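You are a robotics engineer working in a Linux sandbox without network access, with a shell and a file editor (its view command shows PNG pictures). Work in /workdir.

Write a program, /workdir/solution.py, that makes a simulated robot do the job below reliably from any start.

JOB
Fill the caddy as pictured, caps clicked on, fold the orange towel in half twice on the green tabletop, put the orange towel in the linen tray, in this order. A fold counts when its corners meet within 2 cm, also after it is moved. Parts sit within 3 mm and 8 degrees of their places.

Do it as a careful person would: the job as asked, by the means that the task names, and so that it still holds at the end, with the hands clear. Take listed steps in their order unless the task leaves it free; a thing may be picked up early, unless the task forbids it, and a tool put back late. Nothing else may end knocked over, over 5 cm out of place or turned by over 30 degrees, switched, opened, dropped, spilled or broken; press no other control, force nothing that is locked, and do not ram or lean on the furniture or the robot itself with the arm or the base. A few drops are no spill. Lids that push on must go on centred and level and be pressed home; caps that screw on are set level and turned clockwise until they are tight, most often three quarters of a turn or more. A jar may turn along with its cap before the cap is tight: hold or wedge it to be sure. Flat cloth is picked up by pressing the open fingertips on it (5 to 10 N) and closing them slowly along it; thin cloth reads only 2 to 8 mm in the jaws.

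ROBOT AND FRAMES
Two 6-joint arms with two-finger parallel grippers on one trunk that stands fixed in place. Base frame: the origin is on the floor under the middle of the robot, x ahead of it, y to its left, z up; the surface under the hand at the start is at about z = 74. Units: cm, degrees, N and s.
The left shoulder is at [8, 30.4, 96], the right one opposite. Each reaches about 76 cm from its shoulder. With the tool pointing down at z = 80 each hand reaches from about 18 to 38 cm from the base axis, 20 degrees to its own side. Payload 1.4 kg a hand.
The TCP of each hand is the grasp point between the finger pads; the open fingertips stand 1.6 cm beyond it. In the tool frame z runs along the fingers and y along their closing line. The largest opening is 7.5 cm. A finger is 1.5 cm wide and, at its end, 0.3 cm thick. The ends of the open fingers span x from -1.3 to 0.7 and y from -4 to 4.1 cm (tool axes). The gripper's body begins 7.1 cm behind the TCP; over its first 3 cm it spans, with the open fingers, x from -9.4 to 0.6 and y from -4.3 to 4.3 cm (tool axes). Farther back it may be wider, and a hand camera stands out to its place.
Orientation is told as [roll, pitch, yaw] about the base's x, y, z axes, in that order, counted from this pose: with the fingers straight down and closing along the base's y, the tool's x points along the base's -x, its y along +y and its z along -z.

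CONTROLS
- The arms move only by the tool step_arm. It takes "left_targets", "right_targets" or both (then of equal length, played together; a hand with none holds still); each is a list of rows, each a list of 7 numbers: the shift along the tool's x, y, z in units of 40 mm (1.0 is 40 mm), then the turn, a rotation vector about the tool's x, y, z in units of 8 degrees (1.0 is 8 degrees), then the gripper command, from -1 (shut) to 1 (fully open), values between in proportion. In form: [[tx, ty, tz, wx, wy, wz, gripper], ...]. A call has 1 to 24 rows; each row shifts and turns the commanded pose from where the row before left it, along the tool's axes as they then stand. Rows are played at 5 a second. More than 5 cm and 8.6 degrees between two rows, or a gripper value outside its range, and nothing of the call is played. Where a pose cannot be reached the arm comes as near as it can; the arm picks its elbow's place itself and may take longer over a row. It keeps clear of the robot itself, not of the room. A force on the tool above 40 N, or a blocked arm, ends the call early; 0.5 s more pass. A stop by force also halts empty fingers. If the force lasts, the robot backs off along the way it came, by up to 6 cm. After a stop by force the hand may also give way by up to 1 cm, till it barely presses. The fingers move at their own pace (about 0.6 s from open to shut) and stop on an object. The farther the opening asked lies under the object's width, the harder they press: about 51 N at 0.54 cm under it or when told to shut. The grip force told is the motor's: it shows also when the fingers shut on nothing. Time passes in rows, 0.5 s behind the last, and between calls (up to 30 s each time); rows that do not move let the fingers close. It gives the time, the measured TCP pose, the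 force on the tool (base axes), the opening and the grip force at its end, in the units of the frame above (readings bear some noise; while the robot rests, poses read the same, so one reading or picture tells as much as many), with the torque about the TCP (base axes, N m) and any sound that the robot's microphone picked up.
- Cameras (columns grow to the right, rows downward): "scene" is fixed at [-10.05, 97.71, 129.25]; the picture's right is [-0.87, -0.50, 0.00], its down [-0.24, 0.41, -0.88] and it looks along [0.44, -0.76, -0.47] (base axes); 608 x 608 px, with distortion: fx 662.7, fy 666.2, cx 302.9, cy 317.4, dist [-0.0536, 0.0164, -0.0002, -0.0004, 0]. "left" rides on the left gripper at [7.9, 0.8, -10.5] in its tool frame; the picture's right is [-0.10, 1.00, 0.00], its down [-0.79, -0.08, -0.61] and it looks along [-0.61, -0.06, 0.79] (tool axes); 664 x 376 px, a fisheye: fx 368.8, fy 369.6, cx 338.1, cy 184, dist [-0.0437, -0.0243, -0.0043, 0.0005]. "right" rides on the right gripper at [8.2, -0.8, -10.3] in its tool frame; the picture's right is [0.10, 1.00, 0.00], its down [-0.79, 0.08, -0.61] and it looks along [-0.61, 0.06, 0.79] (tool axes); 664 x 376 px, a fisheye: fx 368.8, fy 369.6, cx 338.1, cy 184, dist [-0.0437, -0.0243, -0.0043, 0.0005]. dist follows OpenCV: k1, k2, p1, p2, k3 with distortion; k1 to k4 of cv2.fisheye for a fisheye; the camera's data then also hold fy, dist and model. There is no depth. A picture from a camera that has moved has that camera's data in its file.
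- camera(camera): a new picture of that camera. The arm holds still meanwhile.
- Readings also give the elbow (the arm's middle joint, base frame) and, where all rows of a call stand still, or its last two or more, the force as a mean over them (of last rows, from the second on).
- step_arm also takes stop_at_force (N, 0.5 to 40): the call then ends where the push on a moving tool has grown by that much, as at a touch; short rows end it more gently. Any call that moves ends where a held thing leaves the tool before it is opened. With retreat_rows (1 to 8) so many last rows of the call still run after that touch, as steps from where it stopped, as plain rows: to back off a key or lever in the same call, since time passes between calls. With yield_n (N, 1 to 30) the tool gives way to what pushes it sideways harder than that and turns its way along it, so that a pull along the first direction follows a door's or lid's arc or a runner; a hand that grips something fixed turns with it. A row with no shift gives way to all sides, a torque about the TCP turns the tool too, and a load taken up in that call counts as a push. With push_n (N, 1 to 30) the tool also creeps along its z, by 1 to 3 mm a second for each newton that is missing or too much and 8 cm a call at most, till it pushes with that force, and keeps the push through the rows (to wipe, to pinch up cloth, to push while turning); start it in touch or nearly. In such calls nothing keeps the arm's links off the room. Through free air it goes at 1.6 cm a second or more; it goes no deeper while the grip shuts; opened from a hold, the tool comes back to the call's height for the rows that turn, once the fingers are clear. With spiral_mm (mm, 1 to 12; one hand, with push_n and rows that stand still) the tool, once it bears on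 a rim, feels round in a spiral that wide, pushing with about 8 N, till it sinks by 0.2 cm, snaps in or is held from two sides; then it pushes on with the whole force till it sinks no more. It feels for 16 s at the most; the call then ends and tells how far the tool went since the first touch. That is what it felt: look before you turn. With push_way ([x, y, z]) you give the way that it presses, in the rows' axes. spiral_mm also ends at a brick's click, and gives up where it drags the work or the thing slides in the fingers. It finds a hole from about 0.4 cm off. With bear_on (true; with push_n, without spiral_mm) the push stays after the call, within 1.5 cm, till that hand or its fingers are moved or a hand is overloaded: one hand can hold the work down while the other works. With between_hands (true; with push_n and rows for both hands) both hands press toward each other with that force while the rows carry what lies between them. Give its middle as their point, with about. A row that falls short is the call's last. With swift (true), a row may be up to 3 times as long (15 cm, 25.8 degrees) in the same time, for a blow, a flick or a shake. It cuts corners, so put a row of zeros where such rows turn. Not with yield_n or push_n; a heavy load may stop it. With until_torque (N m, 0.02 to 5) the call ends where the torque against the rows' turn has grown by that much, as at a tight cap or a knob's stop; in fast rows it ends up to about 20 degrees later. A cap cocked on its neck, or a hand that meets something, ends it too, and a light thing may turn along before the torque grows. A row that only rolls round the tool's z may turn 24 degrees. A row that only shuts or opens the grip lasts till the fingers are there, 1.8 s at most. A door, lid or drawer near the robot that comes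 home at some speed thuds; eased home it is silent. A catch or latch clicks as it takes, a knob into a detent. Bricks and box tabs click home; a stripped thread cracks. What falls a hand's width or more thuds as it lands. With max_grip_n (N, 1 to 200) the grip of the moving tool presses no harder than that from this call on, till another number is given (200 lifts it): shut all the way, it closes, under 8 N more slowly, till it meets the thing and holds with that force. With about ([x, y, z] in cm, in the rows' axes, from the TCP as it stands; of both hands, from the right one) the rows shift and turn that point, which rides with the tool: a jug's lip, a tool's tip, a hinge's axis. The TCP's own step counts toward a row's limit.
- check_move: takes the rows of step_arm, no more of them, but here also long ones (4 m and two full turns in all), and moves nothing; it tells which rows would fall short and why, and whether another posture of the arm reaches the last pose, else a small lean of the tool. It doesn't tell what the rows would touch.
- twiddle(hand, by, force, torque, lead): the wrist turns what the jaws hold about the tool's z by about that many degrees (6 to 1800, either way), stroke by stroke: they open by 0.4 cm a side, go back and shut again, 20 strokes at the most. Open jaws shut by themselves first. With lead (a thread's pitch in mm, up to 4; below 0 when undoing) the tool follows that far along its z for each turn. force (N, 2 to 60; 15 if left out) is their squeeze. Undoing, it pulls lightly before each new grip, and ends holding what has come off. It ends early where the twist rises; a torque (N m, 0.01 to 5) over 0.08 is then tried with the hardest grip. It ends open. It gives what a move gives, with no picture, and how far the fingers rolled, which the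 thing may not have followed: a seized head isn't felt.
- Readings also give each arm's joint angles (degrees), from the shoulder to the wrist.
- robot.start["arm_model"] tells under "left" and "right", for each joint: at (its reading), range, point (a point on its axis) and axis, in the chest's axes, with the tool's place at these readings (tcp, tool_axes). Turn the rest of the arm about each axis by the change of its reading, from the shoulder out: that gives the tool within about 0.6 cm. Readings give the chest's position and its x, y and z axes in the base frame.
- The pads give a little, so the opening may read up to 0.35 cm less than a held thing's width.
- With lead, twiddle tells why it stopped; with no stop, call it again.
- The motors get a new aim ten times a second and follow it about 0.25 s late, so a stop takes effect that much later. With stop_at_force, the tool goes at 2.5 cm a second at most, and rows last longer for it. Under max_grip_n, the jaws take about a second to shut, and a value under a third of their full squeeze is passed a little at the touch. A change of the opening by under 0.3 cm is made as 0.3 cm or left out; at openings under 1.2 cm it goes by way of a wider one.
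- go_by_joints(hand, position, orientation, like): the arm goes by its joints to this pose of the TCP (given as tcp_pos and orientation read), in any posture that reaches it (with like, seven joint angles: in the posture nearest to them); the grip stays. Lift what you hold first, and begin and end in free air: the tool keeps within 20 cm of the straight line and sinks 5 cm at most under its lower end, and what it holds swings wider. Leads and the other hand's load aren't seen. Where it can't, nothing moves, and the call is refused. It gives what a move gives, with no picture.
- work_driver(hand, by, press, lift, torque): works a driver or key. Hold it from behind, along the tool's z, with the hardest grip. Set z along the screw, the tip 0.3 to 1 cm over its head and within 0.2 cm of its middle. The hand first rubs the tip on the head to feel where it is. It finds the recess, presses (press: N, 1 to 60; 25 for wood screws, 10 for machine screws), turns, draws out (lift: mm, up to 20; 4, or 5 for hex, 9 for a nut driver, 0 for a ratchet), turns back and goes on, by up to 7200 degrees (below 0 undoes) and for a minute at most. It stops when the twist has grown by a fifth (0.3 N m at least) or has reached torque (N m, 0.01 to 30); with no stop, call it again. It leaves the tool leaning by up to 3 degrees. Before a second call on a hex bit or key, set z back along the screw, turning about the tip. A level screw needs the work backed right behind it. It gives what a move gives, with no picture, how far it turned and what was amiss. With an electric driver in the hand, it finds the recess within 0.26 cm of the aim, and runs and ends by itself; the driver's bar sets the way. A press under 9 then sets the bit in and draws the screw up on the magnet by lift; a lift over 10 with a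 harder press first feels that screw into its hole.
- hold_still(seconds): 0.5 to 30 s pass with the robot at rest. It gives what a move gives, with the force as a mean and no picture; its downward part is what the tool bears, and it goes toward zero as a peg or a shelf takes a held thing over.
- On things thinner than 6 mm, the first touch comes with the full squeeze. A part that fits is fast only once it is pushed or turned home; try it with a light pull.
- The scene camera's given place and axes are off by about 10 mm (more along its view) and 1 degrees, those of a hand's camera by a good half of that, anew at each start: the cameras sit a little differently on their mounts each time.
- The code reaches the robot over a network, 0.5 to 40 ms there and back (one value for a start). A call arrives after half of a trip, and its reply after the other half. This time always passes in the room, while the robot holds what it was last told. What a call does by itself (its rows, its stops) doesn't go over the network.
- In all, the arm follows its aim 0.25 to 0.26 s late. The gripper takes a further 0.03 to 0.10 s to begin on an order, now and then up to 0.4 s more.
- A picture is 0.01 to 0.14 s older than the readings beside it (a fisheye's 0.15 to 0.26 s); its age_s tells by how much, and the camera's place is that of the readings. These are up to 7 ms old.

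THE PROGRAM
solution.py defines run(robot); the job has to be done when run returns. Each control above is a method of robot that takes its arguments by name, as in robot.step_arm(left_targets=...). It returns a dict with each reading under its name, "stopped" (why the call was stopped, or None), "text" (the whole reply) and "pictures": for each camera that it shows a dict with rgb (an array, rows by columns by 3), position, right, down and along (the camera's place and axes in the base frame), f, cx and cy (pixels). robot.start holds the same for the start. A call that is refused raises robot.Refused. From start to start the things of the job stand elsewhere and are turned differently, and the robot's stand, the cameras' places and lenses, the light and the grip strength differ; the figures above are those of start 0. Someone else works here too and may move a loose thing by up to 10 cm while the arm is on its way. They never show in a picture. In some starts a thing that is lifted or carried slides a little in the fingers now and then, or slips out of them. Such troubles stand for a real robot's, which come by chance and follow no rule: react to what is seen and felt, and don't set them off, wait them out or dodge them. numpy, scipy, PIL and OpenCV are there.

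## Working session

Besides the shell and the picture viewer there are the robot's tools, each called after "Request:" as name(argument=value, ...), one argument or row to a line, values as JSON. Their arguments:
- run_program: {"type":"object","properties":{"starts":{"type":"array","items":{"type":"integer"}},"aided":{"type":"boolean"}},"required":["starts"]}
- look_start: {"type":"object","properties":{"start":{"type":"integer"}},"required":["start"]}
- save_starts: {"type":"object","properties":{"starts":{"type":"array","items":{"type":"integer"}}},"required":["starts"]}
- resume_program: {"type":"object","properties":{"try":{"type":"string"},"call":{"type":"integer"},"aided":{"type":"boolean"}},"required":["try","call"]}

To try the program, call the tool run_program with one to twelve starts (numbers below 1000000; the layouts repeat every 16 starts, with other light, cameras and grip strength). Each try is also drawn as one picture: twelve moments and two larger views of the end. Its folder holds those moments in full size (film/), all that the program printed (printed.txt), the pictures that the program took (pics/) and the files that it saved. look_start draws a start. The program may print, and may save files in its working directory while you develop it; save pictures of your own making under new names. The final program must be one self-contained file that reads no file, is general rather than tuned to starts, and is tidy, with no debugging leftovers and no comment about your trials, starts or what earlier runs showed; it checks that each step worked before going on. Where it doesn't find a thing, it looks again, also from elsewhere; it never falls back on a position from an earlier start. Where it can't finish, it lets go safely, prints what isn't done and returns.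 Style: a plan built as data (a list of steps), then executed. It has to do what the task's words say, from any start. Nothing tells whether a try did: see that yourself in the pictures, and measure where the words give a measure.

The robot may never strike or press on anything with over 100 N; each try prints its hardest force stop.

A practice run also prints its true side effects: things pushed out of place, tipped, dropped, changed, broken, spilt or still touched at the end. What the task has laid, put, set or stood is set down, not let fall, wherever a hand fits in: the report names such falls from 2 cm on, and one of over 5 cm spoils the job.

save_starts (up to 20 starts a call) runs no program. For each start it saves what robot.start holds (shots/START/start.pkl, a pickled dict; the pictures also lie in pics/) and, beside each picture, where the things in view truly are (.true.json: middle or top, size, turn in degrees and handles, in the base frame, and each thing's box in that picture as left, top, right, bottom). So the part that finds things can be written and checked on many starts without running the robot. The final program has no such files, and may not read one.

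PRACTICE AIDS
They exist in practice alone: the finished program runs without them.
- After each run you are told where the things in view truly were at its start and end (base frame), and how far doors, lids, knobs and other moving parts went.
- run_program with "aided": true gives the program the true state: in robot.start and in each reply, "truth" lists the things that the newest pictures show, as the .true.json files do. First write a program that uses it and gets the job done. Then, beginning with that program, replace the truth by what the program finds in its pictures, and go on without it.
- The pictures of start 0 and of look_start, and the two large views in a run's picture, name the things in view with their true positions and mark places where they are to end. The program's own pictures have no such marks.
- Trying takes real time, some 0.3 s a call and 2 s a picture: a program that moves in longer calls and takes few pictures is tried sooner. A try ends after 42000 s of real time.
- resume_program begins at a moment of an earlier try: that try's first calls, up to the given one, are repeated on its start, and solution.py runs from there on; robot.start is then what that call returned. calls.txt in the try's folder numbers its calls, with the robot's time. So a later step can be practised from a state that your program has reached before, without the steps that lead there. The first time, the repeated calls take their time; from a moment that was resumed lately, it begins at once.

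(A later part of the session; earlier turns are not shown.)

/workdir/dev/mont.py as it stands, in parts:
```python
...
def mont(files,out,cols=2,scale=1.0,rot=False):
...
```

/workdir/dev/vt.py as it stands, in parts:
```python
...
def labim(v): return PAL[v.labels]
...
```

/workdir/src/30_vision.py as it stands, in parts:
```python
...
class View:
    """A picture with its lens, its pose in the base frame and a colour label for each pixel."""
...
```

```bash
cd /workdir && cat src/10_geometry.py src/20_arm.py src/30_vision.py
```

```text
import math

import cv2
import numpy as np
from scipy import ndimage
from scipy.spatial import ConvexHull
from scipy.spatial.transform import Rotation

TABLE_Z = 74.0
UP = np.array([0.0, 0.0, 1.0])
HANDS = ("left", "right")
TOOL_DOWN = np.diag([-1.0, 1.0, -1.0])


class Trouble(Exception):
    """A step did not work out."""


# ---------------------------------------------------------------- geometry

def vec(*values):
    return np.array(values, float)


def unit(v):
    return v / np.maximum(np.linalg.norm(v, axis=-1, keepdims=True), 1e-9)


def norm(v):
    return float(np.linalg.norm(v))


def rot(rotvec):
    return cv2.Rodrigues(np.asarray(rotvec, float))[0]


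def rotvec(R):
    return Rotation.from_matrix(R).as_rotvec()


def wrap(angle, period=360.0):
    return (angle + period / 2) % period - period / 2


def bearing(v):
    return math.degrees(math.atan2(v[1], v[0]))


def heading(degrees):
    return vec(math.cos(math.radians(degrees)), math.sin(math.radians(degrees)), 0.0)


def turn_z(degrees):
    return rot(UP * math.radians(degrees))


def tool_axes(roll=0.0, pitch=0.0, yaw=0.0):
    return Rotation.from_euler("xyz", [roll, pitch, yaw], degrees=True).as_matrix() @ TOOL_DOWN


def tool_angles(R):
    return Rotation.from_matrix(R @ TOOL_DOWN.T).as_euler("xyz", degrees=True)


def pose(position=(0, 0, 0), R=None):
    T = np.eye(4)
    T[:3, 3] = position
    if R is not None:
        T[:3, :3] = R
    return T


def inverse(T):
    return pose(-T[:3, :3].T @ T[:3, 3], T[:3, :3].T)


def apply(T, points):
    return np.asarray(points, float) @ T[:3, :3].T + T[:3, 3]


def shifted(T, shift):
    return pose(T[:3, 3] + shift, T[:3, :3])


def nudged(T, step):
    """T after a shift and a turn about its origin, both in the outer frame."""
    return pose(T[:3, 3] + step[:3], rot(step[3:]) @ T[:3, :3])


def difference(A, B):
    """The step that takes pose B to pose A."""
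    return np.r_[A[:3, 3] - B[:3, 3], rotvec(A[:3, :3] @ B[:3, :3].T)]


def blend(A, B, share):
    return nudged(A, share * difference(B, A))


def tilt_of(T):
    return math.degrees(math.acos(np.clip(T[2, 2], -1, 1)))


# ---------------------------------------------------------------- arms

class Kinematics:
    """One arm's joints as the robot describes them."""

    JOINTS = [0, 1, 3, 4, 5, 6]

    def __init__(self, model, chest):
        self.zero = np.array(model["at"])[self.JOINTS]
        self.limits = np.array(model["range"])[self.JOINTS]
        self.points = np.array(model["point"])[self.JOINTS] + chest
        self.axes = unit(np.array(model["axis"])[self.JOINTS])
        self.tool = pose(np.array(model["tcp"]) + chest, Rotation.from_matrix(np.array(model["tool_axes"]).T).as_matrix())

    def chain(self, q):
        """The tool's pose, and each joint's point and axis."""
        R, t = np.eye(3), np.zeros(3)
        points, axes = np.empty((6, 3)), np.empty((6, 3))
        for i in range(6):
            points[i], axes[i] = R @ self.points[i] + t, R @ self.axes[i]
            R = R @ rot(self.axes[i] * math.radians(q[i] - self.zero[i]))
            t = points[i] - R @ self.points[i]
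        return pose(t, R) @ self.tool, points, axes

    def forward(self, q):
        return self.chain(q)[0]

    def solve(self, T, near, margin=1.0):
        """Joint angles for a tool pose, or None where it is out of reach."""
        low, high = self.limits[:, 0] + margin, self.limits[:, 1] - margin
        low[2] = max(low[2], 8 + 2 * margin)
        q = np.clip(np.array(near, float), low, high)
        for _ in range(40):
            now, points, axes = self.chain(q)
            miss = np.r_[T[:3, 3] - now[:3, 3], 20 * cv2.Rodrigues(T[:3, :3] @ now[:3, :3].T)[0].ravel()]
            if norm(miss) < 0.004:
                return q
            J = np.vstack([np.cross(axes, now[:3, 3] - points).T, 20 * axes.T])
            step = np.degrees(np.linalg.solve(J.T @ J + 0.3 * np.eye(6), J.T @ miss))
            moved = np.clip(q + step * min(1.0, 25 / np.abs(step).max()), low, high)
            if np.abs(moved - q).max() < 1e-3:
                break
            q = moved
        return None

# ---------------------------------------------------------------- pictures

OTHER, TABLE, BLUE, GREEN, PINK, ORANGE, YELLOW, WOOD, PALE, GREY, DARK, UNSEEN = range(12)
NOT_TABLE = (OTHER, YELLOW, WOOD, PALE, GREY, DARK)


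class View:
    """A picture with its lens, its pose in the base frame and a colour label for each pixel."""

    def __init__(self, picture):
        self.rgb = np.asarray(picture["rgb"], np.float32)
        self.height, self.width = self.rgb.shape[:2]
        self.focal = vec(picture["f"], picture["fy"])
        self.centre = vec(picture["cx"], picture["cy"])
        self.dist = np.array(picture["dist"], float)
        self.fisheye = picture["model"] == "fisheye"
        axes = np.array([picture["right"], picture["down"], picture["along"]]).T
        self.pose = pose(picture["position"], Rotation.from_matrix(axes).as_matrix())
        self.labels = self.label_colours()

    def label_colours(self):
        """Colours are judged against the tabletop's, which takes out exposure and colour cast."""
        level = np.log(cv2.GaussianBlur(self.rgb, (0, 0), 0.7) + 8)
        red, blue, bright = level[..., 0] - level[..., 1], level[..., 2] - level[..., 1], level.max(axis=2)
        table = (red < -0.07) & (red > -0.45) & (blue < -0.03) & (blue > -0.45) & (bright > 4.2)
        usual = (-0.16, -0.21, 5.0)
        if table.sum() > 4000:
            usual = [np.median(channel[table]) for channel in (red, blue, bright)]
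        red, blue, bright = red - usual[0], blue - usual[1], bright - usual[2]
        shade = np.minimum(bright, 0)
        labels = np.full(red.shape, OTHER, np.uint8)
        neutral = (red > 0.08) & (red < 0.42) & (blue > -0.16) & (blue < 0.42)
        labels[neutral] = GREY
        labels[neutral & (bright > -0.3)] = PALE
        labels[(bright < -0.55) & (red > -0.05) & (red < 0.5) & (blue > -0.25)] = DARK
        labels[(red < 0.085) & (blue < 0.13) & (blue > -0.6)] = TABLE
        labels[(red > 0.15) & (blue < -0.2)] = WOOD
        labels[(bright < -1.05) | ((bright < -0.7) & (red > 0.085))] = DARK
        labels[(red > 0.1) & (red < 0.62) & (blue < -0.6 + 0.3 * shade)] = YELLOW
        labels[(red > 0.56 - 0.15 * shade) & (blue < 0.08)] = ORANGE
        labels[(red > 0.42 - 0.1 * shade) & (blue > 0.13)] = PINK
        labels[(red < 0.1) & (blue - 0.25 * red > 0.42)] = BLUE
        labels[(red < -0.1) & (blue < -0.1) & (red + blue < -0.42 + 0.65 * shade)] = GREEN
        self.bright, self.blue = bright, blue
        return labels

    @property
    def eye(self):
        return self.pose[:3, 3]

    def project(self, points):
        """Pixels of base-frame points; those behind or far beside the camera land outside the picture."""
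        local = (np.asarray(points, float) - self.eye) @ self.pose[:3, :3]
        radius = np.maximum(np.hypot(local[..., 0], local[..., 1]), 1e-9)
        angle = np.arctan2(radius, local[..., 2])
        k = self.dist
        if self.fisheye:
            a = angle * angle
            spread = np.where(angle < 1.15, angle * (1 + a * (k[0] + a * (k[1] + a * (k[2] + a * k[3])))), 2 * angle)
        else:
            a = np.tan(np.minimum(angle, 1.0)) ** 2
            spread = np.sqrt(a) * (1 + a * (k[0] + a * k[1]))
        return self.centre + self.focal * local[..., :2] * (spread / radius)[..., None]

    def rays(self, pixels):
        flat = (np.asarray(pixels, float) - self.centre) / self.focal
        spread = np.maximum(np.linalg.norm(flat, axis=-1), 1e-9)
        k, guess = self.dist, spread
        for _ in range(12):
            a = guess * guess
            grown = 1 + a * (k[0] + a * (k[1] + (a * (k[2] + a * k[3]) if self.fisheye else 0)))
            guess = np.minimum(spread / grown, 1.25)
        angle = guess if self.fisheye else np.arctan(guess)
        local = np.concatenate([flat * (np.sin(angle) / spread)[..., None], np.cos(angle)[..., None]], axis=-1)
        return local @ self.pose[:3, :3].T

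    def on_level(self, pixels, z):
        rays = self.rays(pixels)
        return self.eye + rays * ((z - self.eye[2]) / np.minimum(rays[..., 2], -1e-3))[..., None]

    def inside(self, pixels, border=0):
        u, v = pixels[..., 0], pixels[..., 1]
        within_lens = np.linalg.norm((pixels - self.centre) / self.focal, axis=-1) < 0.93
        return (u >= border) & (v >= border) & (u <= self.width - 1 - border) & (v <= self.height - 1 - border) & within_lens

    def labels_at(self, pixels):
        u = np.clip(np.rint(pixels[..., 0]), 0, self.width - 1).astype(int)
        v = np.clip(np.rint(pixels[..., 1]), 0, self.height - 1).astype(int)
        return np.where(self.inside(pixels), self.labels[v, u], UNSEEN)

    def sample(self, image, pixels):
        pixels = pixels.astype(np.float32)
        return cv2.remap(image, pixels[..., 0], pixels[..., 1], cv2.INTER_LINEAR, borderMode=cv2.BORDER_REPLICATE)

    def find_edges(self, pixels, normals, colours, reach, against_dark):
        """Along each normal, how far off the nearest place lies where the wanted colour ends (nan: none)."""
        offsets = np.arange(-reach - 4, reach + 4.01, 0.5)
        lines = pixels[:, None] + offsets[None, :, None] * normals[:, None]
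        labels = self.labels_at(lines)
        own = (colours[:, None] >> labels.astype(int)) & 1
        unknown = (labels == UNSEEN) | ((labels == DARK) & (own == 0) & (not against_dark))
        middle = np.arange(8, len(offsets) - 8)
        before = sum(own[:, middle - k] for k in (0, 1, 3, 5))
        after = sum(own[:, middle + k] | unknown[:, middle + k] for k in (3, 5, 7))
        ends = (before == 4) & (own[:, middle + 1] == 0) & (after == 0)
        nearest = middle[np.argmin(np.where(ends, np.abs(offsets[middle]), 1e3), axis=1)]
        window = np.arange(-6, 7)
        profile = self.sample(self.rgb, lines)[np.arange(len(pixels))[:, None], nearest[:, None] + window]
        change = profile[:, -2:].mean(axis=1) - profile[:, :2].mean(axis=1)
        slope = np.einsum("nkc,nc->nk", profile[:, 2:] - profile[:, :-2], unit(change))
        weight = np.maximum(slope - 0.4 * slope.max(axis=1, keepdims=True), 0)
        found = offsets[nearest] + 0.5 * (weight @ window[1:-1]) / np.maximum(weight.sum(axis=1), 1e-6)
        found[~ends.any(axis=1) | (np.linalg.norm(change, axis=1) < 12)] = np.nan
        return found, ~unknown[:, len(offsets) // 2 + np.arange(-6, 7, 3)].any(axis=1)


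# ---------------------------------------------------------------- shapes and their outlines

class Piece:
    """A convex solid whose outline shows in the given colours."""

    def __init__(self, corners, colours, spacing=0.3):
        self.corners = np.asarray(corners, float)
        self.colours = sum(1 << colour for colour in colours)
        hull = ConvexHull(self.corners)
        self.planes = np.unique(hull.equations.round(6), axis=0)
        self.middle = self.corners.mean(axis=0)
        self.radius = np.linalg.norm(self.corners - self.middle, axis=1).max()
        rows = []
        for face, (triangle, neighbours) in enumerate(zip(hull.simplices, hull.neighbors)):
            for k, other in enumerate(neighbours):
                first, second = hull.equations[face, :3], hull.equations[other, :3]
                if other > face and first @ second < 0.9999:
                    a, b = self.corners[np.delete(triangle, k)]
                    count = max(1, round(norm(b - a) / spacing))
                    rows += [(a + (b - a) * (i + 0.5) / count, unit(b - a), first, second) for i in range(count)]
        self.points, self.tangents, self.first, self.second = np.array(rows).transpose(1, 0, 2)

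    def entry(self, eye, rays):
        """Distance at which each ray enters the solid (inf: it misses), in the solid's frame."""
        gap = -(self.planes[:, :3] @ eye + self.planes[:, 3])
        rate = rays @ self.planes[:, :3].T
        reach = gap / np.where(np.abs(rate) < 1e-9, 1e-9, rate)
        enter = np.where(rate < 0, reach, -np.inf).max(axis=1)
        leave = np.where(rate >= 0, reach, np.inf).min(axis=1)
        return np.where((enter < leave) & (leave > 0), enter, np.inf)


def turned(profile, colours, at=(0, 0), sides=36):
    """A solid of revolution from (radius, height) pairs."""
    angles = np.arange(sides) * 2 * np.pi / sides
    return Piece([(at[0] + r * math.cos(a), at[1] + r * math.sin(a), z) for r, z in profile for a in angles], colours)


def block(size, low, colours, at=(0, 0), rounding=0.0, spacing=0.3):
    signs = np.array([(x, y, z) for x in (-1, 1) for y in (-1, 1) for z in (-1, 1)], float)
    bulge = unit(np.array([(x, y, z) for x in range(3) for y in range(3) for z in range(3) if max(x, y, z) == 2], float))
    corners = (np.array(size) / 2 - rounding + rounding * (bulge if rounding else bulge[:1]))[None] * signs[:, None]
    return Piece(corners.reshape(-1, 3) + (at[0], at[1], low + size[2] / 2), colours, spacing)


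def outline(view, shape, T, others=()):
    """The visible outline of a shape at pose T: points, their pixels, outward normals and colours."""
    eye = apply(inverse(T), view.eye)
    solids = [(piece, T) for piece in shape] + [(piece, place) for pieces, place in others for piece in pieces]
    found = []
    for piece in shape:
        if not piece.colours:
            continue
        sight = piece.points - eye
        rim = (np.einsum("ij,ij->i", piece.first, sight) < 0) != (np.einsum("ij,ij->i", piece.second, sight) < 0)
        out = unit(np.cross(piece.tangents[rim], sight[rim]))
        out *= np.sign(np.einsum("ij,ij->i", out, (piece.first + piece.second)[rim]))[:, None]
        points, out, along = apply(T, piece.points[rim]), out @ T[:3, :3].T, piece.tangents[rim] @ T[:3, :3].T
        depth = np.linalg.norm(points - view.eye, axis=1)
        rays = unit(points + out * (2.0 * depth / view.focal[0])[:, None] - view.eye)
        clear = np.ones(len(points), bool)
        for solid, place in solids:
            to_middle = apply(place, solid.middle) - view.eye
            near = np.linalg.norm(np.cross(rays, to_middle), axis=1) < solid.radius
            if solid is not piece and near.any():
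                hit = solid.entry(apply(inverse(place), view.eye), rays[near] @ place[:3, :3])
                clear[near] &= np.isinf(hit) if solid.colours & piece.colours or not solid.colours else hit > depth[near] - 0.4
        found.append((points[clear], out[clear], along[clear], np.full(clear.sum(), piece.colours)))
    points, out, along, colours = (np.concatenate(column) for column in zip(*found))
    pixels = view.project(points)
    normals = unit(view.project(points + 0.01 * along) - pixels)[:, ::-1] * (1, -1)
    normals *= np.sign(np.einsum("ij,ij->i", normals, view.project(points + 0.01 * out) - pixels))[:, None]
    shown = view.inside(pixels, 3)
    return points[shown], pixels[shown], normals[shown], colours[shown]


class Fit:
    """A shape's pose as a picture shows it, with how much of the outline bears it out."""

    def __init__(self, T, information=None, matched=0, share=0.0):
        self.pose, self.matched, self.share = T, matched, share
        self.information = np.zeros((6, 6)) if information is None else information

    def good(self, matched=20, share=0.55):
        return self.matched >= matched and self.share >= share


def stiffness(shift, turn):
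    """The weight of a prior from its spreads: cm along, and degrees about, the base's axes."""
    return np.diag(1 / np.r_[np.broadcast_to(shift, 3), np.radians(np.broadcast_to(turn, 3))] ** 2)


def fit_outline(view, shape, start, prior, others=(), reach=12, against_dark=False, centre=None):
    """Move a shape from its start pose until its outline lies on the picture's colour edges."""
    T, centre = start, start if centre is None else centre
    fit = Fit(start)
    for span in [reach, reach] + [s for s in (24, 12, 6, 6) if s < reach] + [3, 3]:
        points, pixels, normals, colours = outline(view, shape, T, others)
        if len(points) < 6:
            return Fit(start)
        off, visible = view.find_edges(pixels, normals, colours, span, against_dark)
        seen = np.isfinite(off)
        if seen.sum() < 6:
            return Fit(start)
        points, pixels, normals, off = points[seen], pixels[seen], normals[seen], off[seen]
        rate = np.stack([np.einsum("ij,ij->i", view.project(points + 0.01 * axis) - pixels, normals) for axis in np.eye(3)], 1) / 0.01
        J = np.hstack([rate, np.cross(points - T[:3, 3], rate)])
        step, pull = np.zeros(6), prior @ difference(centre, T)
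        for width in (span / 2, span / 3, span / 5, span / 5):
            weight = 1 / (1 + ((off - J @ step) / width) ** 2) ** 2 / max(width, 0.8) ** 2
            information = J.T @ (J * weight[:, None])
            step = np.linalg.solve(information + prior, J.T @ (weight * off) + pull)
        T = nudged(T, step)
        matched = int((np.abs(off - J @ step) < 1.3).sum())
        fit = Fit(T, information, matched, matched / max(matched, visible.sum(), 1))
    return fit
```

```bash
cd /workdir && cat dev/rig0.py dev/vt.py dev/mont.py truth_all.py; nproc; free -g
```

```text
import time,pickle
np.set_printoptions(suppress=True,linewidth=200,precision=2)
class Rig0:
    def __init__(s,robot):
        s.r=robot;s.last=robot.start;s.log=[]
        import os
        if 'arm_model' in robot.start: am=robot.start['arm_model']
        s.am=am
        s.k={h:Kinematics(am[h],vec(0,0,96)) for h in HANDS}
        s.cmd={h:s.pose(h) for h in HANDS}
        s.grip={h:(1.0 if s.last[h+'_width']>0.9 else -1.0) for h in HANDS}
    def q(s,h): return np.array(s.last[h+'_joint angles'])[Kinematics.JOINTS]
    def pose(s,h): return pose(s.last[h+'_tcp_pos'],tool_axes(*s.last[h+'_orientation']))
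    def sync(s,h,T=None):
        T=s.cmd[h] if T is None else T
        s.last=s.r.go_by_joints(hand=h,position=T[:3,3].tolist(),orientation=tool_angles(T[:3,:3]).tolist());s.cmd[h]=T
    def go(s,g=None,step=3.0,turn=6.0,hold=0,joints=False,quiet=False,**kw):
        tg={h:kw.pop(h) for h in HANDS if h in kw}
        tg={h:(T if isinstance(T,np.ndarray) and T.shape==(4,4) else pose(T[:3],tool_axes(*T[3:]) if len(T)>3 else s.cmd[h][:3,:3])) for h,T in tg.items()}
        n=1
        for h,T in tg.items():
            d=difference(T,s.cmd[h]);n=max(n,math.ceil(norm(d[:3])/step),math.ceil(np.degrees(norm(d[3:]))/turn))
        rows={};paths={}
        for h,T in tg.items():
            q=s.q(h);P=[s.cmd[h]]
            if joints:
                qa=s.k[h].solve(s.cmd[h],q,0);qb=s.k[h].solve(T,q)
                if qb is None: raise Trouble(f'unreachable {h} {T[:3,3]}')
                P+=[s.k[h].forward(qa+(qb-qa)*(i+1)/n) for i in range(n)]
            else:
              for i in range(n):
                P.append(blend(s.cmd[h],T,(i+1)/n));q=s.k[h].solve(P[-1],q,0.3)
                if q is None: raise Trouble(f'unreachable {h} {P[-1][:3,3]} {tool_angles(P[-1][:3,:3])}')
            P+=[T]*hold
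            g0=s.grip[h];g1=g0 if g is None else g
            gs=np.r_[np.linspace(g0,g1,n+1)[1:],[g1]*hold]
            rows[h]=[[*map(float,(inverse(a)@b)[:3,3]/4),*map(float,np.degrees(rotvec(a[:3,:3].T@b[:3,:3]))/8),float(x)] for a,b,x in zip(P,P[1:],gs)]
            s.grip[h]=g1;paths[h]=P
        t=time.time()
        for i in range(0,n+hold,24):
            s.last=s.r.step_arm(**{h+'_targets':r[i:i+24] for h,r in rows.items()},**kw)
            if s.last['stopped']: break
        for h,T in tg.items():
            now=s.pose(h)
            if s.last['stopped']:
                a=paths[h][0];d=T[:3,3]-a[:3,3];f=np.clip((now[:3,3]-a[:3,3])@d/max(d@d,1e-9),0,1);s.cmd[h]=blend(a,T,f)
            else: s.cmd[h]=T
            e=difference(now,s.cmd[h])
            if not quiet: print(f"t={s.last['t']} {h[0]}",now[:3,3],'err',e[:3],'F',s.last[h+'_force'],'w',s.last[h+'_width'],f'rt{time.time()-t:.1f}',(s.last['stopped'] or '')[:70],s.last.get('sound',''))
        return s.last
    def pic(s,c):
        r=s.r.camera(camera=c);r['read']={a:v for a,v in s.last.items() if a not in('pictures','truth')};r['cam']=c;s.log.append(r);return r
    def truth(s,name):
        for r in [s.last]+s.log[::-1]+[s.r.start]:
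            for t in r.get('truth',[]):
                if t['name']==name: return t
    def towel(s):
        t=s.pic('scene');t=[x for x in t['truth'] if x['name']=='orange towel']
        if t: print('   towel',t[0]['own_corners'],t[0]['top_z'],t[0]['lies_open']);return np.array(t[0]['own_corners'])
    def save(s): pickle.dump((s.am,s.log),open('log.pkl','wb'))
def run(robot):
    b=Rig0(robot)
    try: experiment(b,robot)
    except Trouble as e: print('TROUBLE',e)
    finally: b.save()
import sys,pickle,time
sys.path.insert(0,'/workdir/dev')
import glob
for f in sorted(glob.glob('/workdir/src/[1-3]*.py')): exec(compile(open(f).read(),f,'exec'))
from mont import mont
np.set_printoptions(suppress=True,linewidth=200,precision=2)
PAL=np.array([[255,0,255],[110,150,110],[255,80,0],[0,200,0],[180,120,255],[0,120,255],[0,255,255],[30,70,120],[255,255,255],[140,140,140],[20,20,20],[0,0,0]],np.uint8)
def labim(v): return PAL[v.labels]
def draw(v,items,zoom=1,crop=None,im=None,edges=False):
    im=np.ascontiguousarray(v.rgb[...,::-1].astype(np.uint8)) if im is None else im
    im=cv2.resize(im,None,fx=zoom,fy=zoom,interpolation=cv2.INTER_CUBIC);allp=[]
    for shape,T in items:
        P,u,n,c=outline(v,shape,T);allp.append(u)
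        for x in u: cv2.circle(im,tuple(np.rint(((x+.5)*zoom-.5)*16).astype(int)),int(6+4*min(zoom,3)),(0,0,255),-1,cv2.LINE_AA,4)
        if edges and len(u):
            off,_=v.find_edges(u,n,c,3,True)
            for x in (u+off[:,None]*n)[np.isfinite(off)]: cv2.circle(im,tuple(np.rint(((x+.5)*zoom-.5)*16).astype(int)),14,(255,255,0),-1,cv2.LINE_AA,4)
    if crop is not None:
        c=np.vstack(allp).mean(0) if len(np.vstack(allp)) else v.centre
        im=cv2.getRectSubPix(im,(int(crop[0]*zoom),int(crop[1]*zoom)),tuple(map(float,np.rint(c*zoom))))
    return im[::-1,::-1].copy() if v.fisheye else im
from scipy.spatial import cKDTree
def calibrate(make,d,free,V,T,prior=None,its=5,dark=False,first=24,minm=60,pw=3.0,others=None):
    """fit dims d[free] of shape make(d) over views V with free poses T"""
    d=dict(d);prior=stiffness(3,10) if prior is None else prior;d0=dict(d);T0=list(T);n=len(free)
    for it in range(its):
        S=make(d);SS=[make({**d,k:d[k]+0.02}) for k in free];H=np.zeros((n,n));g=np.zeros(n);rs=[];fs=[]
        for k,v in enumerate(V):
            ot=others[k] if others else ()
            f=fit_outline(v,S,T[k],prior,ot,reach=first if it==0 else 6,against_dark=dark,centre=T0[k]);T[k]=f.pose;fs.append(f)
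            if not f.good(minm,0.4): continue
            P,u,nn,c=outline(v,S,T[k],ot);off,_=v.find_edges(u,nn,c,3,dark);ok=np.abs(off)<1.5;P,u,nn,off,c=P[ok],u[ok],nn[ok],off[ok],c[ok]
            rate=np.stack([np.einsum("ij,ij->i",v.project(P+0.01*a)-u,nn) for a in np.eye(3)],1)/0.01
            D=[]
            for s2 in SS:
                _,u2,n2,c2=outline(v,s2,T[k],ot);dist,j=cKDTree(np.c_[u2,n2*15,c2]).query(np.c_[u,nn*15,c])
                e=np.einsum('ij,ij->i',u2[j]-u,unit(n2[j]+nn));D.append(np.where((np.abs(e)<1.2)&(dist<8),e,0)/0.02)
            J=np.hstack([rate,np.cross(P-T[k][:3,3],rate),np.array(D).T]);A=J.T@J;b=J.T@off
            A[:6,:6]+=prior*0.6;b[:6]+=0.6*prior@difference(T0[k],T[k]);K=A[6:,:6]@np.linalg.inv(A[:6,:6])
            H+=A[6:,6:]-K@A[:6,6:];g+=b[6:]-K@b[:6];rs.append(off)
        st=np.linalg.solve(H+pw*np.eye(n),g+pw*np.array([d0[k]-d[k] for k in free]))
        for k,x in zip(free,st): d[k]+=x
        if it>=its-2: print({k:round(float(d[k]),3) for k in free},'rms %.3f'%np.concatenate(rs).std(),len(rs))
    return d,fs
import sys,cv2,numpy as np
def mont(files,out,cols=2,scale=1.0,rot=False):
    ims=[]
    for f in files:
        im=cv2.imread(f) if isinstance(f,str) else f
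        if rot: im=im[::-1,::-1].copy()
        im=cv2.resize(im,None,fx=scale,fy=scale,interpolation=cv2.INTER_CUBIC if scale>1 else cv2.INTER_AREA)
        if isinstance(f,str): cv2.putText(im,f.split('/')[-1][:-4],(3,12),0,0.4,(0,255,255),1)
        ims.append(im)
    h=max(i.shape[0] for i in ims);w=max(i.shape[1] for i in ims)
    rows=(len(ims)+cols-1)//cols
    M=np.zeros((h*rows,w*cols,3),np.uint8)
    for k,im in enumerate(ims): M[k//cols*h:k//cols*h+im.shape[0],k%cols*w:k%cols*w+im.shape[1]]=im
    cv2.imwrite(out,M)
if __name__=='__main__':
    mont(sys.argv[5:],sys.argv[1],int(sys.argv[2]),float(sys.argv[3]),sys.argv[4]=='r')
import json,pickle,glob
for i in range(16):
    th={}
    for f in glob.glob(f'shots/{i}/pics/*.true.json'):
        for t in json.load(open(f))['things']: th[t['name']]=t
    s=pickle.load(open(f'shots/{i}/start.pkl','rb'))
    print(i,'L',s['left_tcp_pos'],s['left_orientation'],'R',s['right_tcp_pos'],s['right_orientation'])
    o=[]
    for n,t in th.items():
        if n=='orange towel': print('   towel',t['centre'],t['own_corners'],t['top_z'],t['lies_open']); continue
        c=t.get('centre',t.get('top'))
        if n=='kit basket': continue
        o.append(f"{n.replace('bottle','b').replace('shower ','')}:{c[0]:.0f},{c[1]:.0f}"+(f"/{t['yaw']:.0f}" if any(k in n for k in('soap','brush','coin','holder','caddy','tray','tabletop')) else '')+(f" t{t['tilt']}" if t.get('tilt') else '')+(f" z{c[2]}" if 'top' in t else ''))
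    print('   ',' | '.join(sorted(o)))
2
               total        used        free      shared  buff/cache   available
Mem:               3           0           3           0           0           3
Swap:              0           0           0
```

```bash
cd /workdir && python3 truth_all.py; cat dev/a7.py dev/a8.py dev/e5.py
```

```text
0 L [31.52, 36.66, 102.96] [0.6, -0.5, -0.9] R [30.78, -30.03, 102.96] [-0.9, -0.9, 0.9]
   towel [40.3, -12.3, 76.0] [[39.9, -6.4, 74.2], [48.2, -20.5, 74.3], [40.5, -25.2, 75.0], [33.3, 2.5, 74.3]] 79.9 0.26
    blue b cap:29,12 | caddy:45,36/-90 | coin:28,24/-100 t10 | conditioner b:22,31 | gel b:37,20 | green b cap:44,18 | green tabletop:47,-1/90 z74.0 | guest soap:34,50/-88 | linen tray:37,-36/-98 | pink b cap:28,37 | shampoo b:19,57 | small nail brush:27,50/32 | token holder:28,24/-100 | tooth mug:19,41
1 L [27.55, 28.39, 100.77] [0.3, -0.1, -0.1] R [27.29, -1.69, 95.84] [-0.3, -0.3, 0.3]
   towel [41.3, -12.2, 76.1] [[37.8, -7.5, 74.2], [52.2, -15.1, 74.3], [48.3, -23.4, 74.8], [29.3, -4.9, 74.3]] 80.3 0.26
    blue b cap:22,11 | caddy:50,36/-90 | coin:33,28/-115 t10 | conditioner b:29,45 | gel b:41,54 | green b cap:39,44 | green tabletop:52,-1/90 z74.0 | guest soap:22,43/-174 | pink b cap:54,19 | shampoo b:28,36 | small nail brush:29,56/31 | token holder:33,28/-115 | tooth mug:33,11
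2 L [34.98, 18.59, 95.92] [0.5, -0.4, 0.0] R [32.16, -9.04, 95.87] [-0.2, -0.4, 0.4]
   towel [43.0, -15.5, 76.2] [[39.0, -11.4, 74.2], [54.1, -17.4, 74.3], [50.9, -25.7, 75.2], [30.7, -9.9, 74.3]] 80.4 0.25
    blue b cap:34,43 | caddy:50,26/-90 | coin:45,12/-110 t10 | conditioner b:24,22 | gel b:42,-1 | green b cap:36,17 | green tabletop:52,-11/90 z74.0 | guest soap:34,8/158 | leaflet:71,22 | pink b cap:28,29 | shampoo b:30,37 | small nail brush:38,32/124 | token holder:46,12/-110 | tooth mug:32,50
3 L [28.63, 17.3, 98.49] [0.3, -0.2, -0.3] R [31.19, -11.89, 95.9] [0.1, -0.2, 0.4]
   towel [49.4, -18.9, 76.1] [[45.7, -14.4, 74.2], [60.3, -21.5, 74.3], [56.8, -29.7, 74.9], [37.4, -12.3, 74.3]] 80.2 0.25
    blue b cap:22,32 | caddy:50,26/-90 | coin:31,18/-92 t10 | conditioner b:23,6 | gel b:31,25 | green b cap:22,27 | green tabletop:52,-11/90 z74.0 | guest soap:31,37/-88 | linen tray:37,-48/-92 | pink b cap:33,11 | shampoo b:38,28 | small nail brush:21,41/-54 | token holder:31,18/-92 | tooth mug:50,48
4 L [35.35, 17.36, 95.89] [-0.3, 0.1, -0.2] R [30.95, -12.28, 95.91] [0.8, 0.0, 0.2]
   towel [44.5, -6.0, 76.1] [[42.2, -0.8, 74.2], [54.1, -11.9, 74.3], [48.3, -18.4, 74.7], [35.1, 3.6, 74.3]] 80.9 0.25
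    blue b cap:48,16 | caddy:55,32/-90 | coin:51,10/-77 t10 | conditioner b:30,26 | gel b:33,45 | green b cap:40,39 | green tabletop:57,-6/90 z74.0 | guest soap:32,8/63 | linen tray:51,-46/-71 | pink b cap:36,20 | shampoo b:28,18 | small nail brush:46,48/119 | token holder:51,10/-77 | tooth mug:30,38
5 L [18.16, 53.48, 98.87] [1.1, 0.4, 0.5] R [27.18, -0.28, 95.91] [0.7, 0.2, 0.4]
   towel [50.1, -6.4, 76.1] [[49.3, -0.8, 74.2], [58.5, -14.3, 74.3], [51.1, -19.2, 75.3], [43.6, 4.9, 74.3]] 80.3 0.26
    blue b cap:49,57 | coin:42,29/-113 t10 | conditioner b:43,18 | gel b:40,39 | green b cap:35,31 | green tabletop:57,4/90 z74.0 | guest soap:34,63/-150 | linen tray:40,-38/-92 | pink b cap:30,40 | shampoo b:41,49 | small nail brush:27,22/-50 | token holder:43,29/-113 | tooth mug:33,52
6 L [25.05, 10.44, 101.13] [-0.6, 0.3, -0.3] R [32.02, -9.09, 95.91] [0.6, 0.1, 0.2]
   towel [48.7, -17.5, 76.1] [[46.1, -12.3, 74.2], [58.8, -22.5, 74.3], [53.4, -29.6, 75.1], [37.9, -8.0, 74.3]] 80.2 0.25
    blue b cap:36,14 | caddy:50,22/-90 | coin:27,7/-86 t10 | conditioner b:34,22 | gel b:28,-0 | green b cap:36,33 | guest soap:30,38/-67 | leaflet:70,11 | pink b cap:45,0 | shampoo b:25,28 | small nail brush:26,16/-87 | token holder:27,7/-86 | tooth mug:46,38
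7 L [35.31, 18.04, 95.89] [0.3, -0.5, -0.1] R [26.84, -5.61, 98.14] [0.1, -0.4, 0.2]
   towel [54.8, -13.9, 76.1] [[54.0, -8.1, 74.2], [63.0, -21.8, 74.3], [55.5, -26.9, 75.0], [47.4, -3.0, 74.3]] 80.1 0.25
    blue b cap:35,15 | caddy:60,26/-90 | coin:50,6/-66 t10 | conditioner b:42,34 | gel b:34,44 | green b cap:50,35 | green tabletop:62,-11/90 z74.0 | guest soap:44,20/107 | pink b cap:52,-0 | shampoo b:32,37 | small nail brush:48,43/-40 | token holder:51,6/-66 | tooth mug:37,25
8 L [33.82, 20.7, 98.03] [0.3, -0.4, 0.0] R [27.01, -2.64, 95.8] [-0.1, 0.4, 0.4]
   towel [51.4, -10.7, 76.1] [[48.0, -6.0, 74.2], [62.2, -13.9, 74.3], [58.1, -21.9, 75.0], [38.0, -2.1, 74.3]] 80.4 0.25
    blue b cap:43,50 | caddy:55,32/-90 | coin:43,13/-114 t10 | conditioner b:34,29 | gel b:23,18 | green b cap:37,51 | green tabletop:57,-6/90 z74.0 | guest soap:30,36/-139 | pink b cap:32,16 | shampoo b:35,7 | small nail brush:41,34/108 | token holder:43,13/-114 | tooth mug:29,47
9 L [28.75, 16.43, 99.11] [0.2, 1.1, -0.1] R [26.89, -3.93, 95.91] [0.6, 0.1, 0.3]
   towel [52.8, -15.2, 76.1] [[53.4, -9.4, 74.2], [59.2, -24.7, 74.3], [51.0, -27.8, 75.4], [49.1, -2.6, 74.3]] 80.0 0.25
    blue b cap:34,47 | caddy:60,32/-90 | coin:41,10/-120 t10 | conditioner b:36,6 | gel b:48,30 | green b cap:60,49 | green tabletop:62,-6/90 z74.0 | guest soap:33,34/139 | pink b cap:41,50 | shampoo b:40,44 | small nail brush:60,14/-20 | token holder:42,10/-120 | tooth mug:33,24
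10 L [28.05, 56.98, 95.98] [0.9, 0.0, 0.2] R [26.67, -4.96, 95.92] [0.5, 0.3, 0.3]
   towel [48.4, -9.9, 76.1] [[48.3, -4.1, 74.2], [55.8, -18.5, 74.3], [48.0, -22.5, 75.4], [42.1, 5.3, 74.3]] 80.3 0.26
    blue b cap:47,60 | caddy:60,36/-90 | coin:34,15/-91 t10 | conditioner b:34,22 | gel b:36,39 | green b cap:45,29 | green tabletop:62,-1/90 z74.0 | guest soap:46,39/-144 | pink b cap:44,10 | shampoo b:44,16 | small nail brush:35,50/8 | token holder:34,15/-91 | tooth mug:48,50
11 L [32.06, 23.01, 99.82] [-0.5, -0.2, 0.1] R [26.9, -5.0, 95.85] [-0.1, -0.3, 0.2]
   towel [47.4, -17.4, 76.1] [[45.8, -11.9, 74.2], [56.9, -23.9, 74.3], [50.2, -29.9, 75.2], [38.7, -7.2, 74.3]] 80.3 0.26
    blue b cap:59,9 | caddy:60,32/-90 | coin:52,10/-72 t10 | conditioner b:52,47 | gel b:33,52 | green b cap:45,10 | green tabletop:62,-6/90 z74.0 | guest soap:36,43/121 | pink b cap:32,33 | shampoo b:30,26 | small nail brush:44,23/-88 | token holder:53,10/-72 | tooth mug:40,32
12 L [31.8, 10.34, 95.97] [0.3, -0.4, -0.3] R [34.72, -18.87, 95.87] [-0.3, -0.2, 0.2]
   towel [40.5, -23.9, 76.1] [[37.6, -18.9, 74.2], [50.9, -28.2, 74.3], [46.0, -35.7, 75.1], [27.9, -13.4, 74.3]] 80.1 0.26
    blue b cap:22,24 | caddy:50,22/-90 | coin:47,2/-109 t10 | conditioner b:23,44 | gel b:22,31 | green b cap:25,17 | green tabletop:52,-16/90 z74.0 | guest soap:30,36/-178 | leaflet:71,19 | pink b cap:53,41 | shampoo b:28,-6 | small nail brush:37,-1/174 | token holder:47,2/-109 | tooth mug:36,24
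13 L [31.52, 28.55, 95.96] [0.3, -0.5, 0.0] R [27.09, -2.33, 95.88] [0.6, 0.2, 0.4]
   towel [49.5, -11.0, 76.0] [[45.7, -6.5, 74.2], [60.5, -13.2, 74.3], [57.0, -21.7, 74.6], [37.1, -4.6, 74.3]] 80.1 0.26
    blue b cap:27,36 | caddy:55,36/-90 | coin:38,24/-57 t10 | conditioner b:37,51 | gel b:47,10 | green b cap:30,30 | green tabletop:57,-1/90 z74.0 | guest soap:37,33/-106 | linen tray:43,-33/-92 | pink b cap:34,45 | shampoo b:37,59 | small nail brush:45,52/-83 | token holder:38,25/-57 | tooth mug:36,10
14 L [36.91, 30.25, 95.87] [0.5, 0.1, -0.7] R [27.16, 0.54, 97.9] [0.3, 0.3, 0.4]
   towel [45.5, -6.3, 76.1] [[43.7, -0.8, 74.2], [54.9, -12.7, 74.3], [48.3, -18.8, 75.2], [37.2, 3.9, 74.3]] 80.3 0.26
    blue b cap:23,54 | caddy:45,36/-90 | coin:28,15/-54 t10 | conditioner b:28,46 | gel b:35,35 | green b cap:27,40 | green tabletop:47,-1/90 z74.0 | guest soap:26,34/-32 | leaflet:67,34 | pink b cap:35,26 | shampoo b:21,9 | small nail brush:27,24/-105 | token holder:28,15/-54 | tooth mug:43,57
15 L [27.15, 19.32, 102.79] [-0.6, 0.1, 0.0] R [25.83, -8.43, 99.28] [0.5, 0.2, 0.2]
   towel [44.2, -14.5, 76.1] [[42.1, -9.2, 74.2], [54.1, -20.2, 74.3], [48.1, -26.5, 75.5], [35.1, -5.1, 74.3]] 80.3 0.25
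    blue b cap:29,12 | caddy:50,32/-90 | coin:37,20/-89 t10 | conditioner b:40,50 | gel b:27,47 | green b cap:52,3 | green tabletop:52,-6/90 z74.0 | guest soap:27,4/-59 | pink b cap:36,14 | shampoo b:39,38 | small nail brush:26,24/-86 | token holder:38,20/-89 | tooth mug:30,37
exec(open('dev/vt.py').read())
V,T=pickle.load(open('v/cad.pkl','rb'));V=V[:13];T=T[:13]
res=0.02;xs=np.arange(6.6,-6.6,-res);ys=np.arange(11.2,-11.2,-res)
G=np.stack(np.meshgrid(xs,ys,indexing='ij'),-1)
def avg(z):
    A=0;W=0
    for v,t in zip(V,T):
        P=apply(t,np.dstack([G,np.full(G.shape[:2],z)]));u=v.project(P)
        m=cv2.morphologyEx((v.labels==DARK).astype(np.uint8),cv2.MORPH_OPEN,np.ones((13,13)));m=cv2.dilate(m,np.ones((15,15)))
        w=v.inside(u,2)*(v.sample(m,u)==0)/np.linalg.norm(P-v.eye,axis=-1)**4
        A=A+v.sample(v.rgb,u)*w[...,None];W=W+w
    return (A/np.maximum(W,1e-12)[...,None]).astype(np.float32)
reg={'mug':(-5.8,0.6,4.5,11),'soap':(-5,0,-1.5,4),'brush':(-4.8,-0.5,-9,-1.8),'slot':(1.5,5.8,-10.4,-8.6),'pink':(0.6,6,-8,-2.6)}
zs=np.arange(0.9,3.5,0.05);sc={k:[] for k in reg}
for z in zs:
    g=avg(z).mean(2);e=cv2.Laplacian(cv2.GaussianBlur(g,(0,0),3),cv2.CV_32F)**2
    for k,(a,b,c,d) in reg.items(): sc[k].append(e[(G[...,0]>a)&(G[...,0]<b)&(G[...,1]>c)&(G[...,1]<d)].mean())
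best={k:zs[np.argmax(s)] for k,s in sc.items()};print(best)
im=avg(best['soap'])
for k,(a,b,c,d) in reg.items():
    m=(G[...,0]>a)&(G[...,0]<b)&(G[...,1]>c)&(G[...,1]<d);im[m]=avg(best[k])[m]
np.save('v/ortho.npy',im)
g=im.mean(2)
from scipy.signal import find_peaks
def prof(p,co,name):
    d=np.gradient(ndimage.gaussian_filter1d(p,1.5));print(name,'up',co[find_peaks(d,0.7)[0]],'down',co[find_peaks(-d,0.7)[0]])
ix=lambda x:int((6.6-x)/res);iy=lambda y:int((11.2-y)/res)
prof(g[ix(-2.2):ix(-3.0)].mean(0),ys,'front row along y')
for n,y in(('mug',7.7),('soap',1.4),('brush',-5.2)): prof(g[ix(1):,iy(y+.4):iy(y-.4)].mean(1),xs[ix(1):],n)
prof(g[ix(4.2):ix(2.4),iy(-8.2):].mean(0),ys[iy(-8.2):],'slot y');prof(g[:ix(0.5),iy(-9.4):iy(-9.6)].mean(1),xs[:ix(.5)],'slot x')
prof(g[ix(3.6):ix(3.0),iy(-2.5):iy(-8)].mean(0),ys[iy(-2.5):iy(-8)],'pink y')
im=np.clip(im[...,::-1]*1.3,0,255).astype(np.uint8).copy()
for x in range(-6,7): cv2.line(im,(0,ix(x)),(14,ix(x)),(0,0,255));cv2.putText(im,str(x),(16,ix(x)+4),0,.4,(0,0,255))
for y in range(-11,12): cv2.line(im,(iy(y),0),(iy(y),14),(0,0,255));cv2.putText(im,str(y),(iy(y)-5,26),0,.4,(0,0,255))
cv2.imwrite('v/a.png',im)
exec(open('dev/vt.py').read())
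am,log=pickle.load(open('runs/007_start13/log.pkl','rb'))
V=[View(l['pictures']['left']) for l in log];print(len(V))
ims=[]
for k,c in((17,(330,165)),(15,(328,245)),(32,(330,260)),(29,(330,280)),(37,(330,250)),(34,(330,270)),(39,(330,280)),(22,(330,250))):
    im=V[k].rgb[::-1,::-1,::-1].clip(0,255).astype(np.uint8)
    if k in(17,15,32,29): im=cv2.getRectSubPix(im,(160,260),(330,245))
    else: im=cv2.getRectSubPix(im,(160,260),(330,245))
    ims.append(cv2.convertScaleAbs(im,alpha=1.4))
mont(ims,'v/a.png',4,2)
def experiment(b,robot):
    b.go(right=[28,-32,100,0,-15,30],left=[33,25,95,0,0,0],joints=True)
    def look(*T,**k):
        b.go(left=list(T),hold=3,quiet=True,**k);b.pic('left')
    # caddy close-ups
    b.go(left=[50,30,92,0,0,0])
    for T in [(52,30,86,0,0,0),(52,31,80,0,0,0),(52,37,80,0,0,0),(52,42,80,0,0,0),(51,40,80,0,0,-40),(53,33,80,0,0,40),(58,28,81,0,-15,0),(59,27,79,0,-20,30),(60,31,82,0,-20,0),(60,38,82,0,-20,0),(60,43,82,0,-20,0),(56,36,81,0,-25,0),(57,26,79,0,-15,60)]:
        look(*T)
    for i in range(6):
        r=robot.step_arm(left_targets=[[0,0,0,0,0,0,1]]);print(r['left_tcp_pos'],r['left_joint angles'])
    b.go(left=[52,26,92,0,-10,0],joints=True)
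    def grab(x,y,z,pitch,yaw,g=1.0,back=8):
        b.go(left=[x,y,93,0,pitch,yaw],joints=True,quiet=True,g=g)
        look(x,y,z+6,0,pitch,yaw);look(x,y,z+2,0,pitch,yaw);look(x,y,z,0,pitch,yaw)
        b.go(left=[x,y,z],g=-1,hold=4,max_grip_n=20);b.pic('left')
        look(x,y,z+6,0,pitch,yaw);b.go(left=[x,y,z-0.2],hold=2,quiet=True);b.go(left=[x,y,z-0.2],g=g,hold=3,quiet=True);b.go(left=[x,y,93],quiet=True)
    grab(47.1,9.5,80.5,-22,-20)
    grab(38.3,24.5,77.4,-10,33,g=0.0)
    grab(37.2,33.3,75.9,-10,-16)
    grab(36.3,10.5,79.5,-15,-20)
    grab(29.9,29.5,75.9,-15,0,g=0.5)
    grab(45.2,51.9,75.9,0,-83+0,g=0.5) if 0 else None
    b.go(left=[45,45,93,0,-10,30],joints=True,g=1)
    look(47,52,82,0,-10,60);look(46,53,79,0,-15,70)
    b.go(left=[47,50,93]);
    look(39,51,88,0,-25,10);look(39,59,88,0,-25,30)
```

View /workdir/start0/pics/000_scene.png

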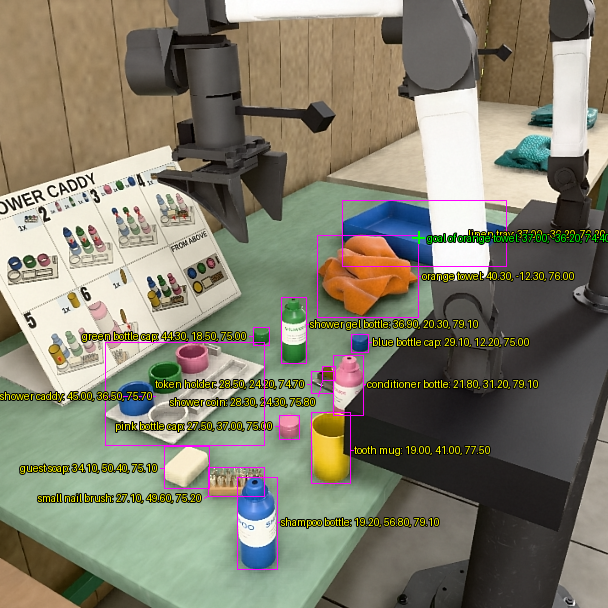

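```bash
cd /workdir && cat > dev/a9.py <<'EOF'
exec(open('dev/vt.py').read())
am,log=pickle.load(open('runs/007_start13/log.pkl','rb'))
V=[View(l['pictures']['left']) for l in log]
ims=[]
for k in (13,15,17,20,22,25,27,30,32,35,37,39):
    im=V[k].rgb[::-1,::-1,::-1].clip(0,255).astype(np.uint8)
    l=labim(V[k])[::-1,::-1]
    ims+= [np.hstack([im[:,180:480],l[:,180:480]])]
mont(ims,'v/a.png',3,0.9)
EOF
python3 dev/a9.py
```

```text
(no output)
```

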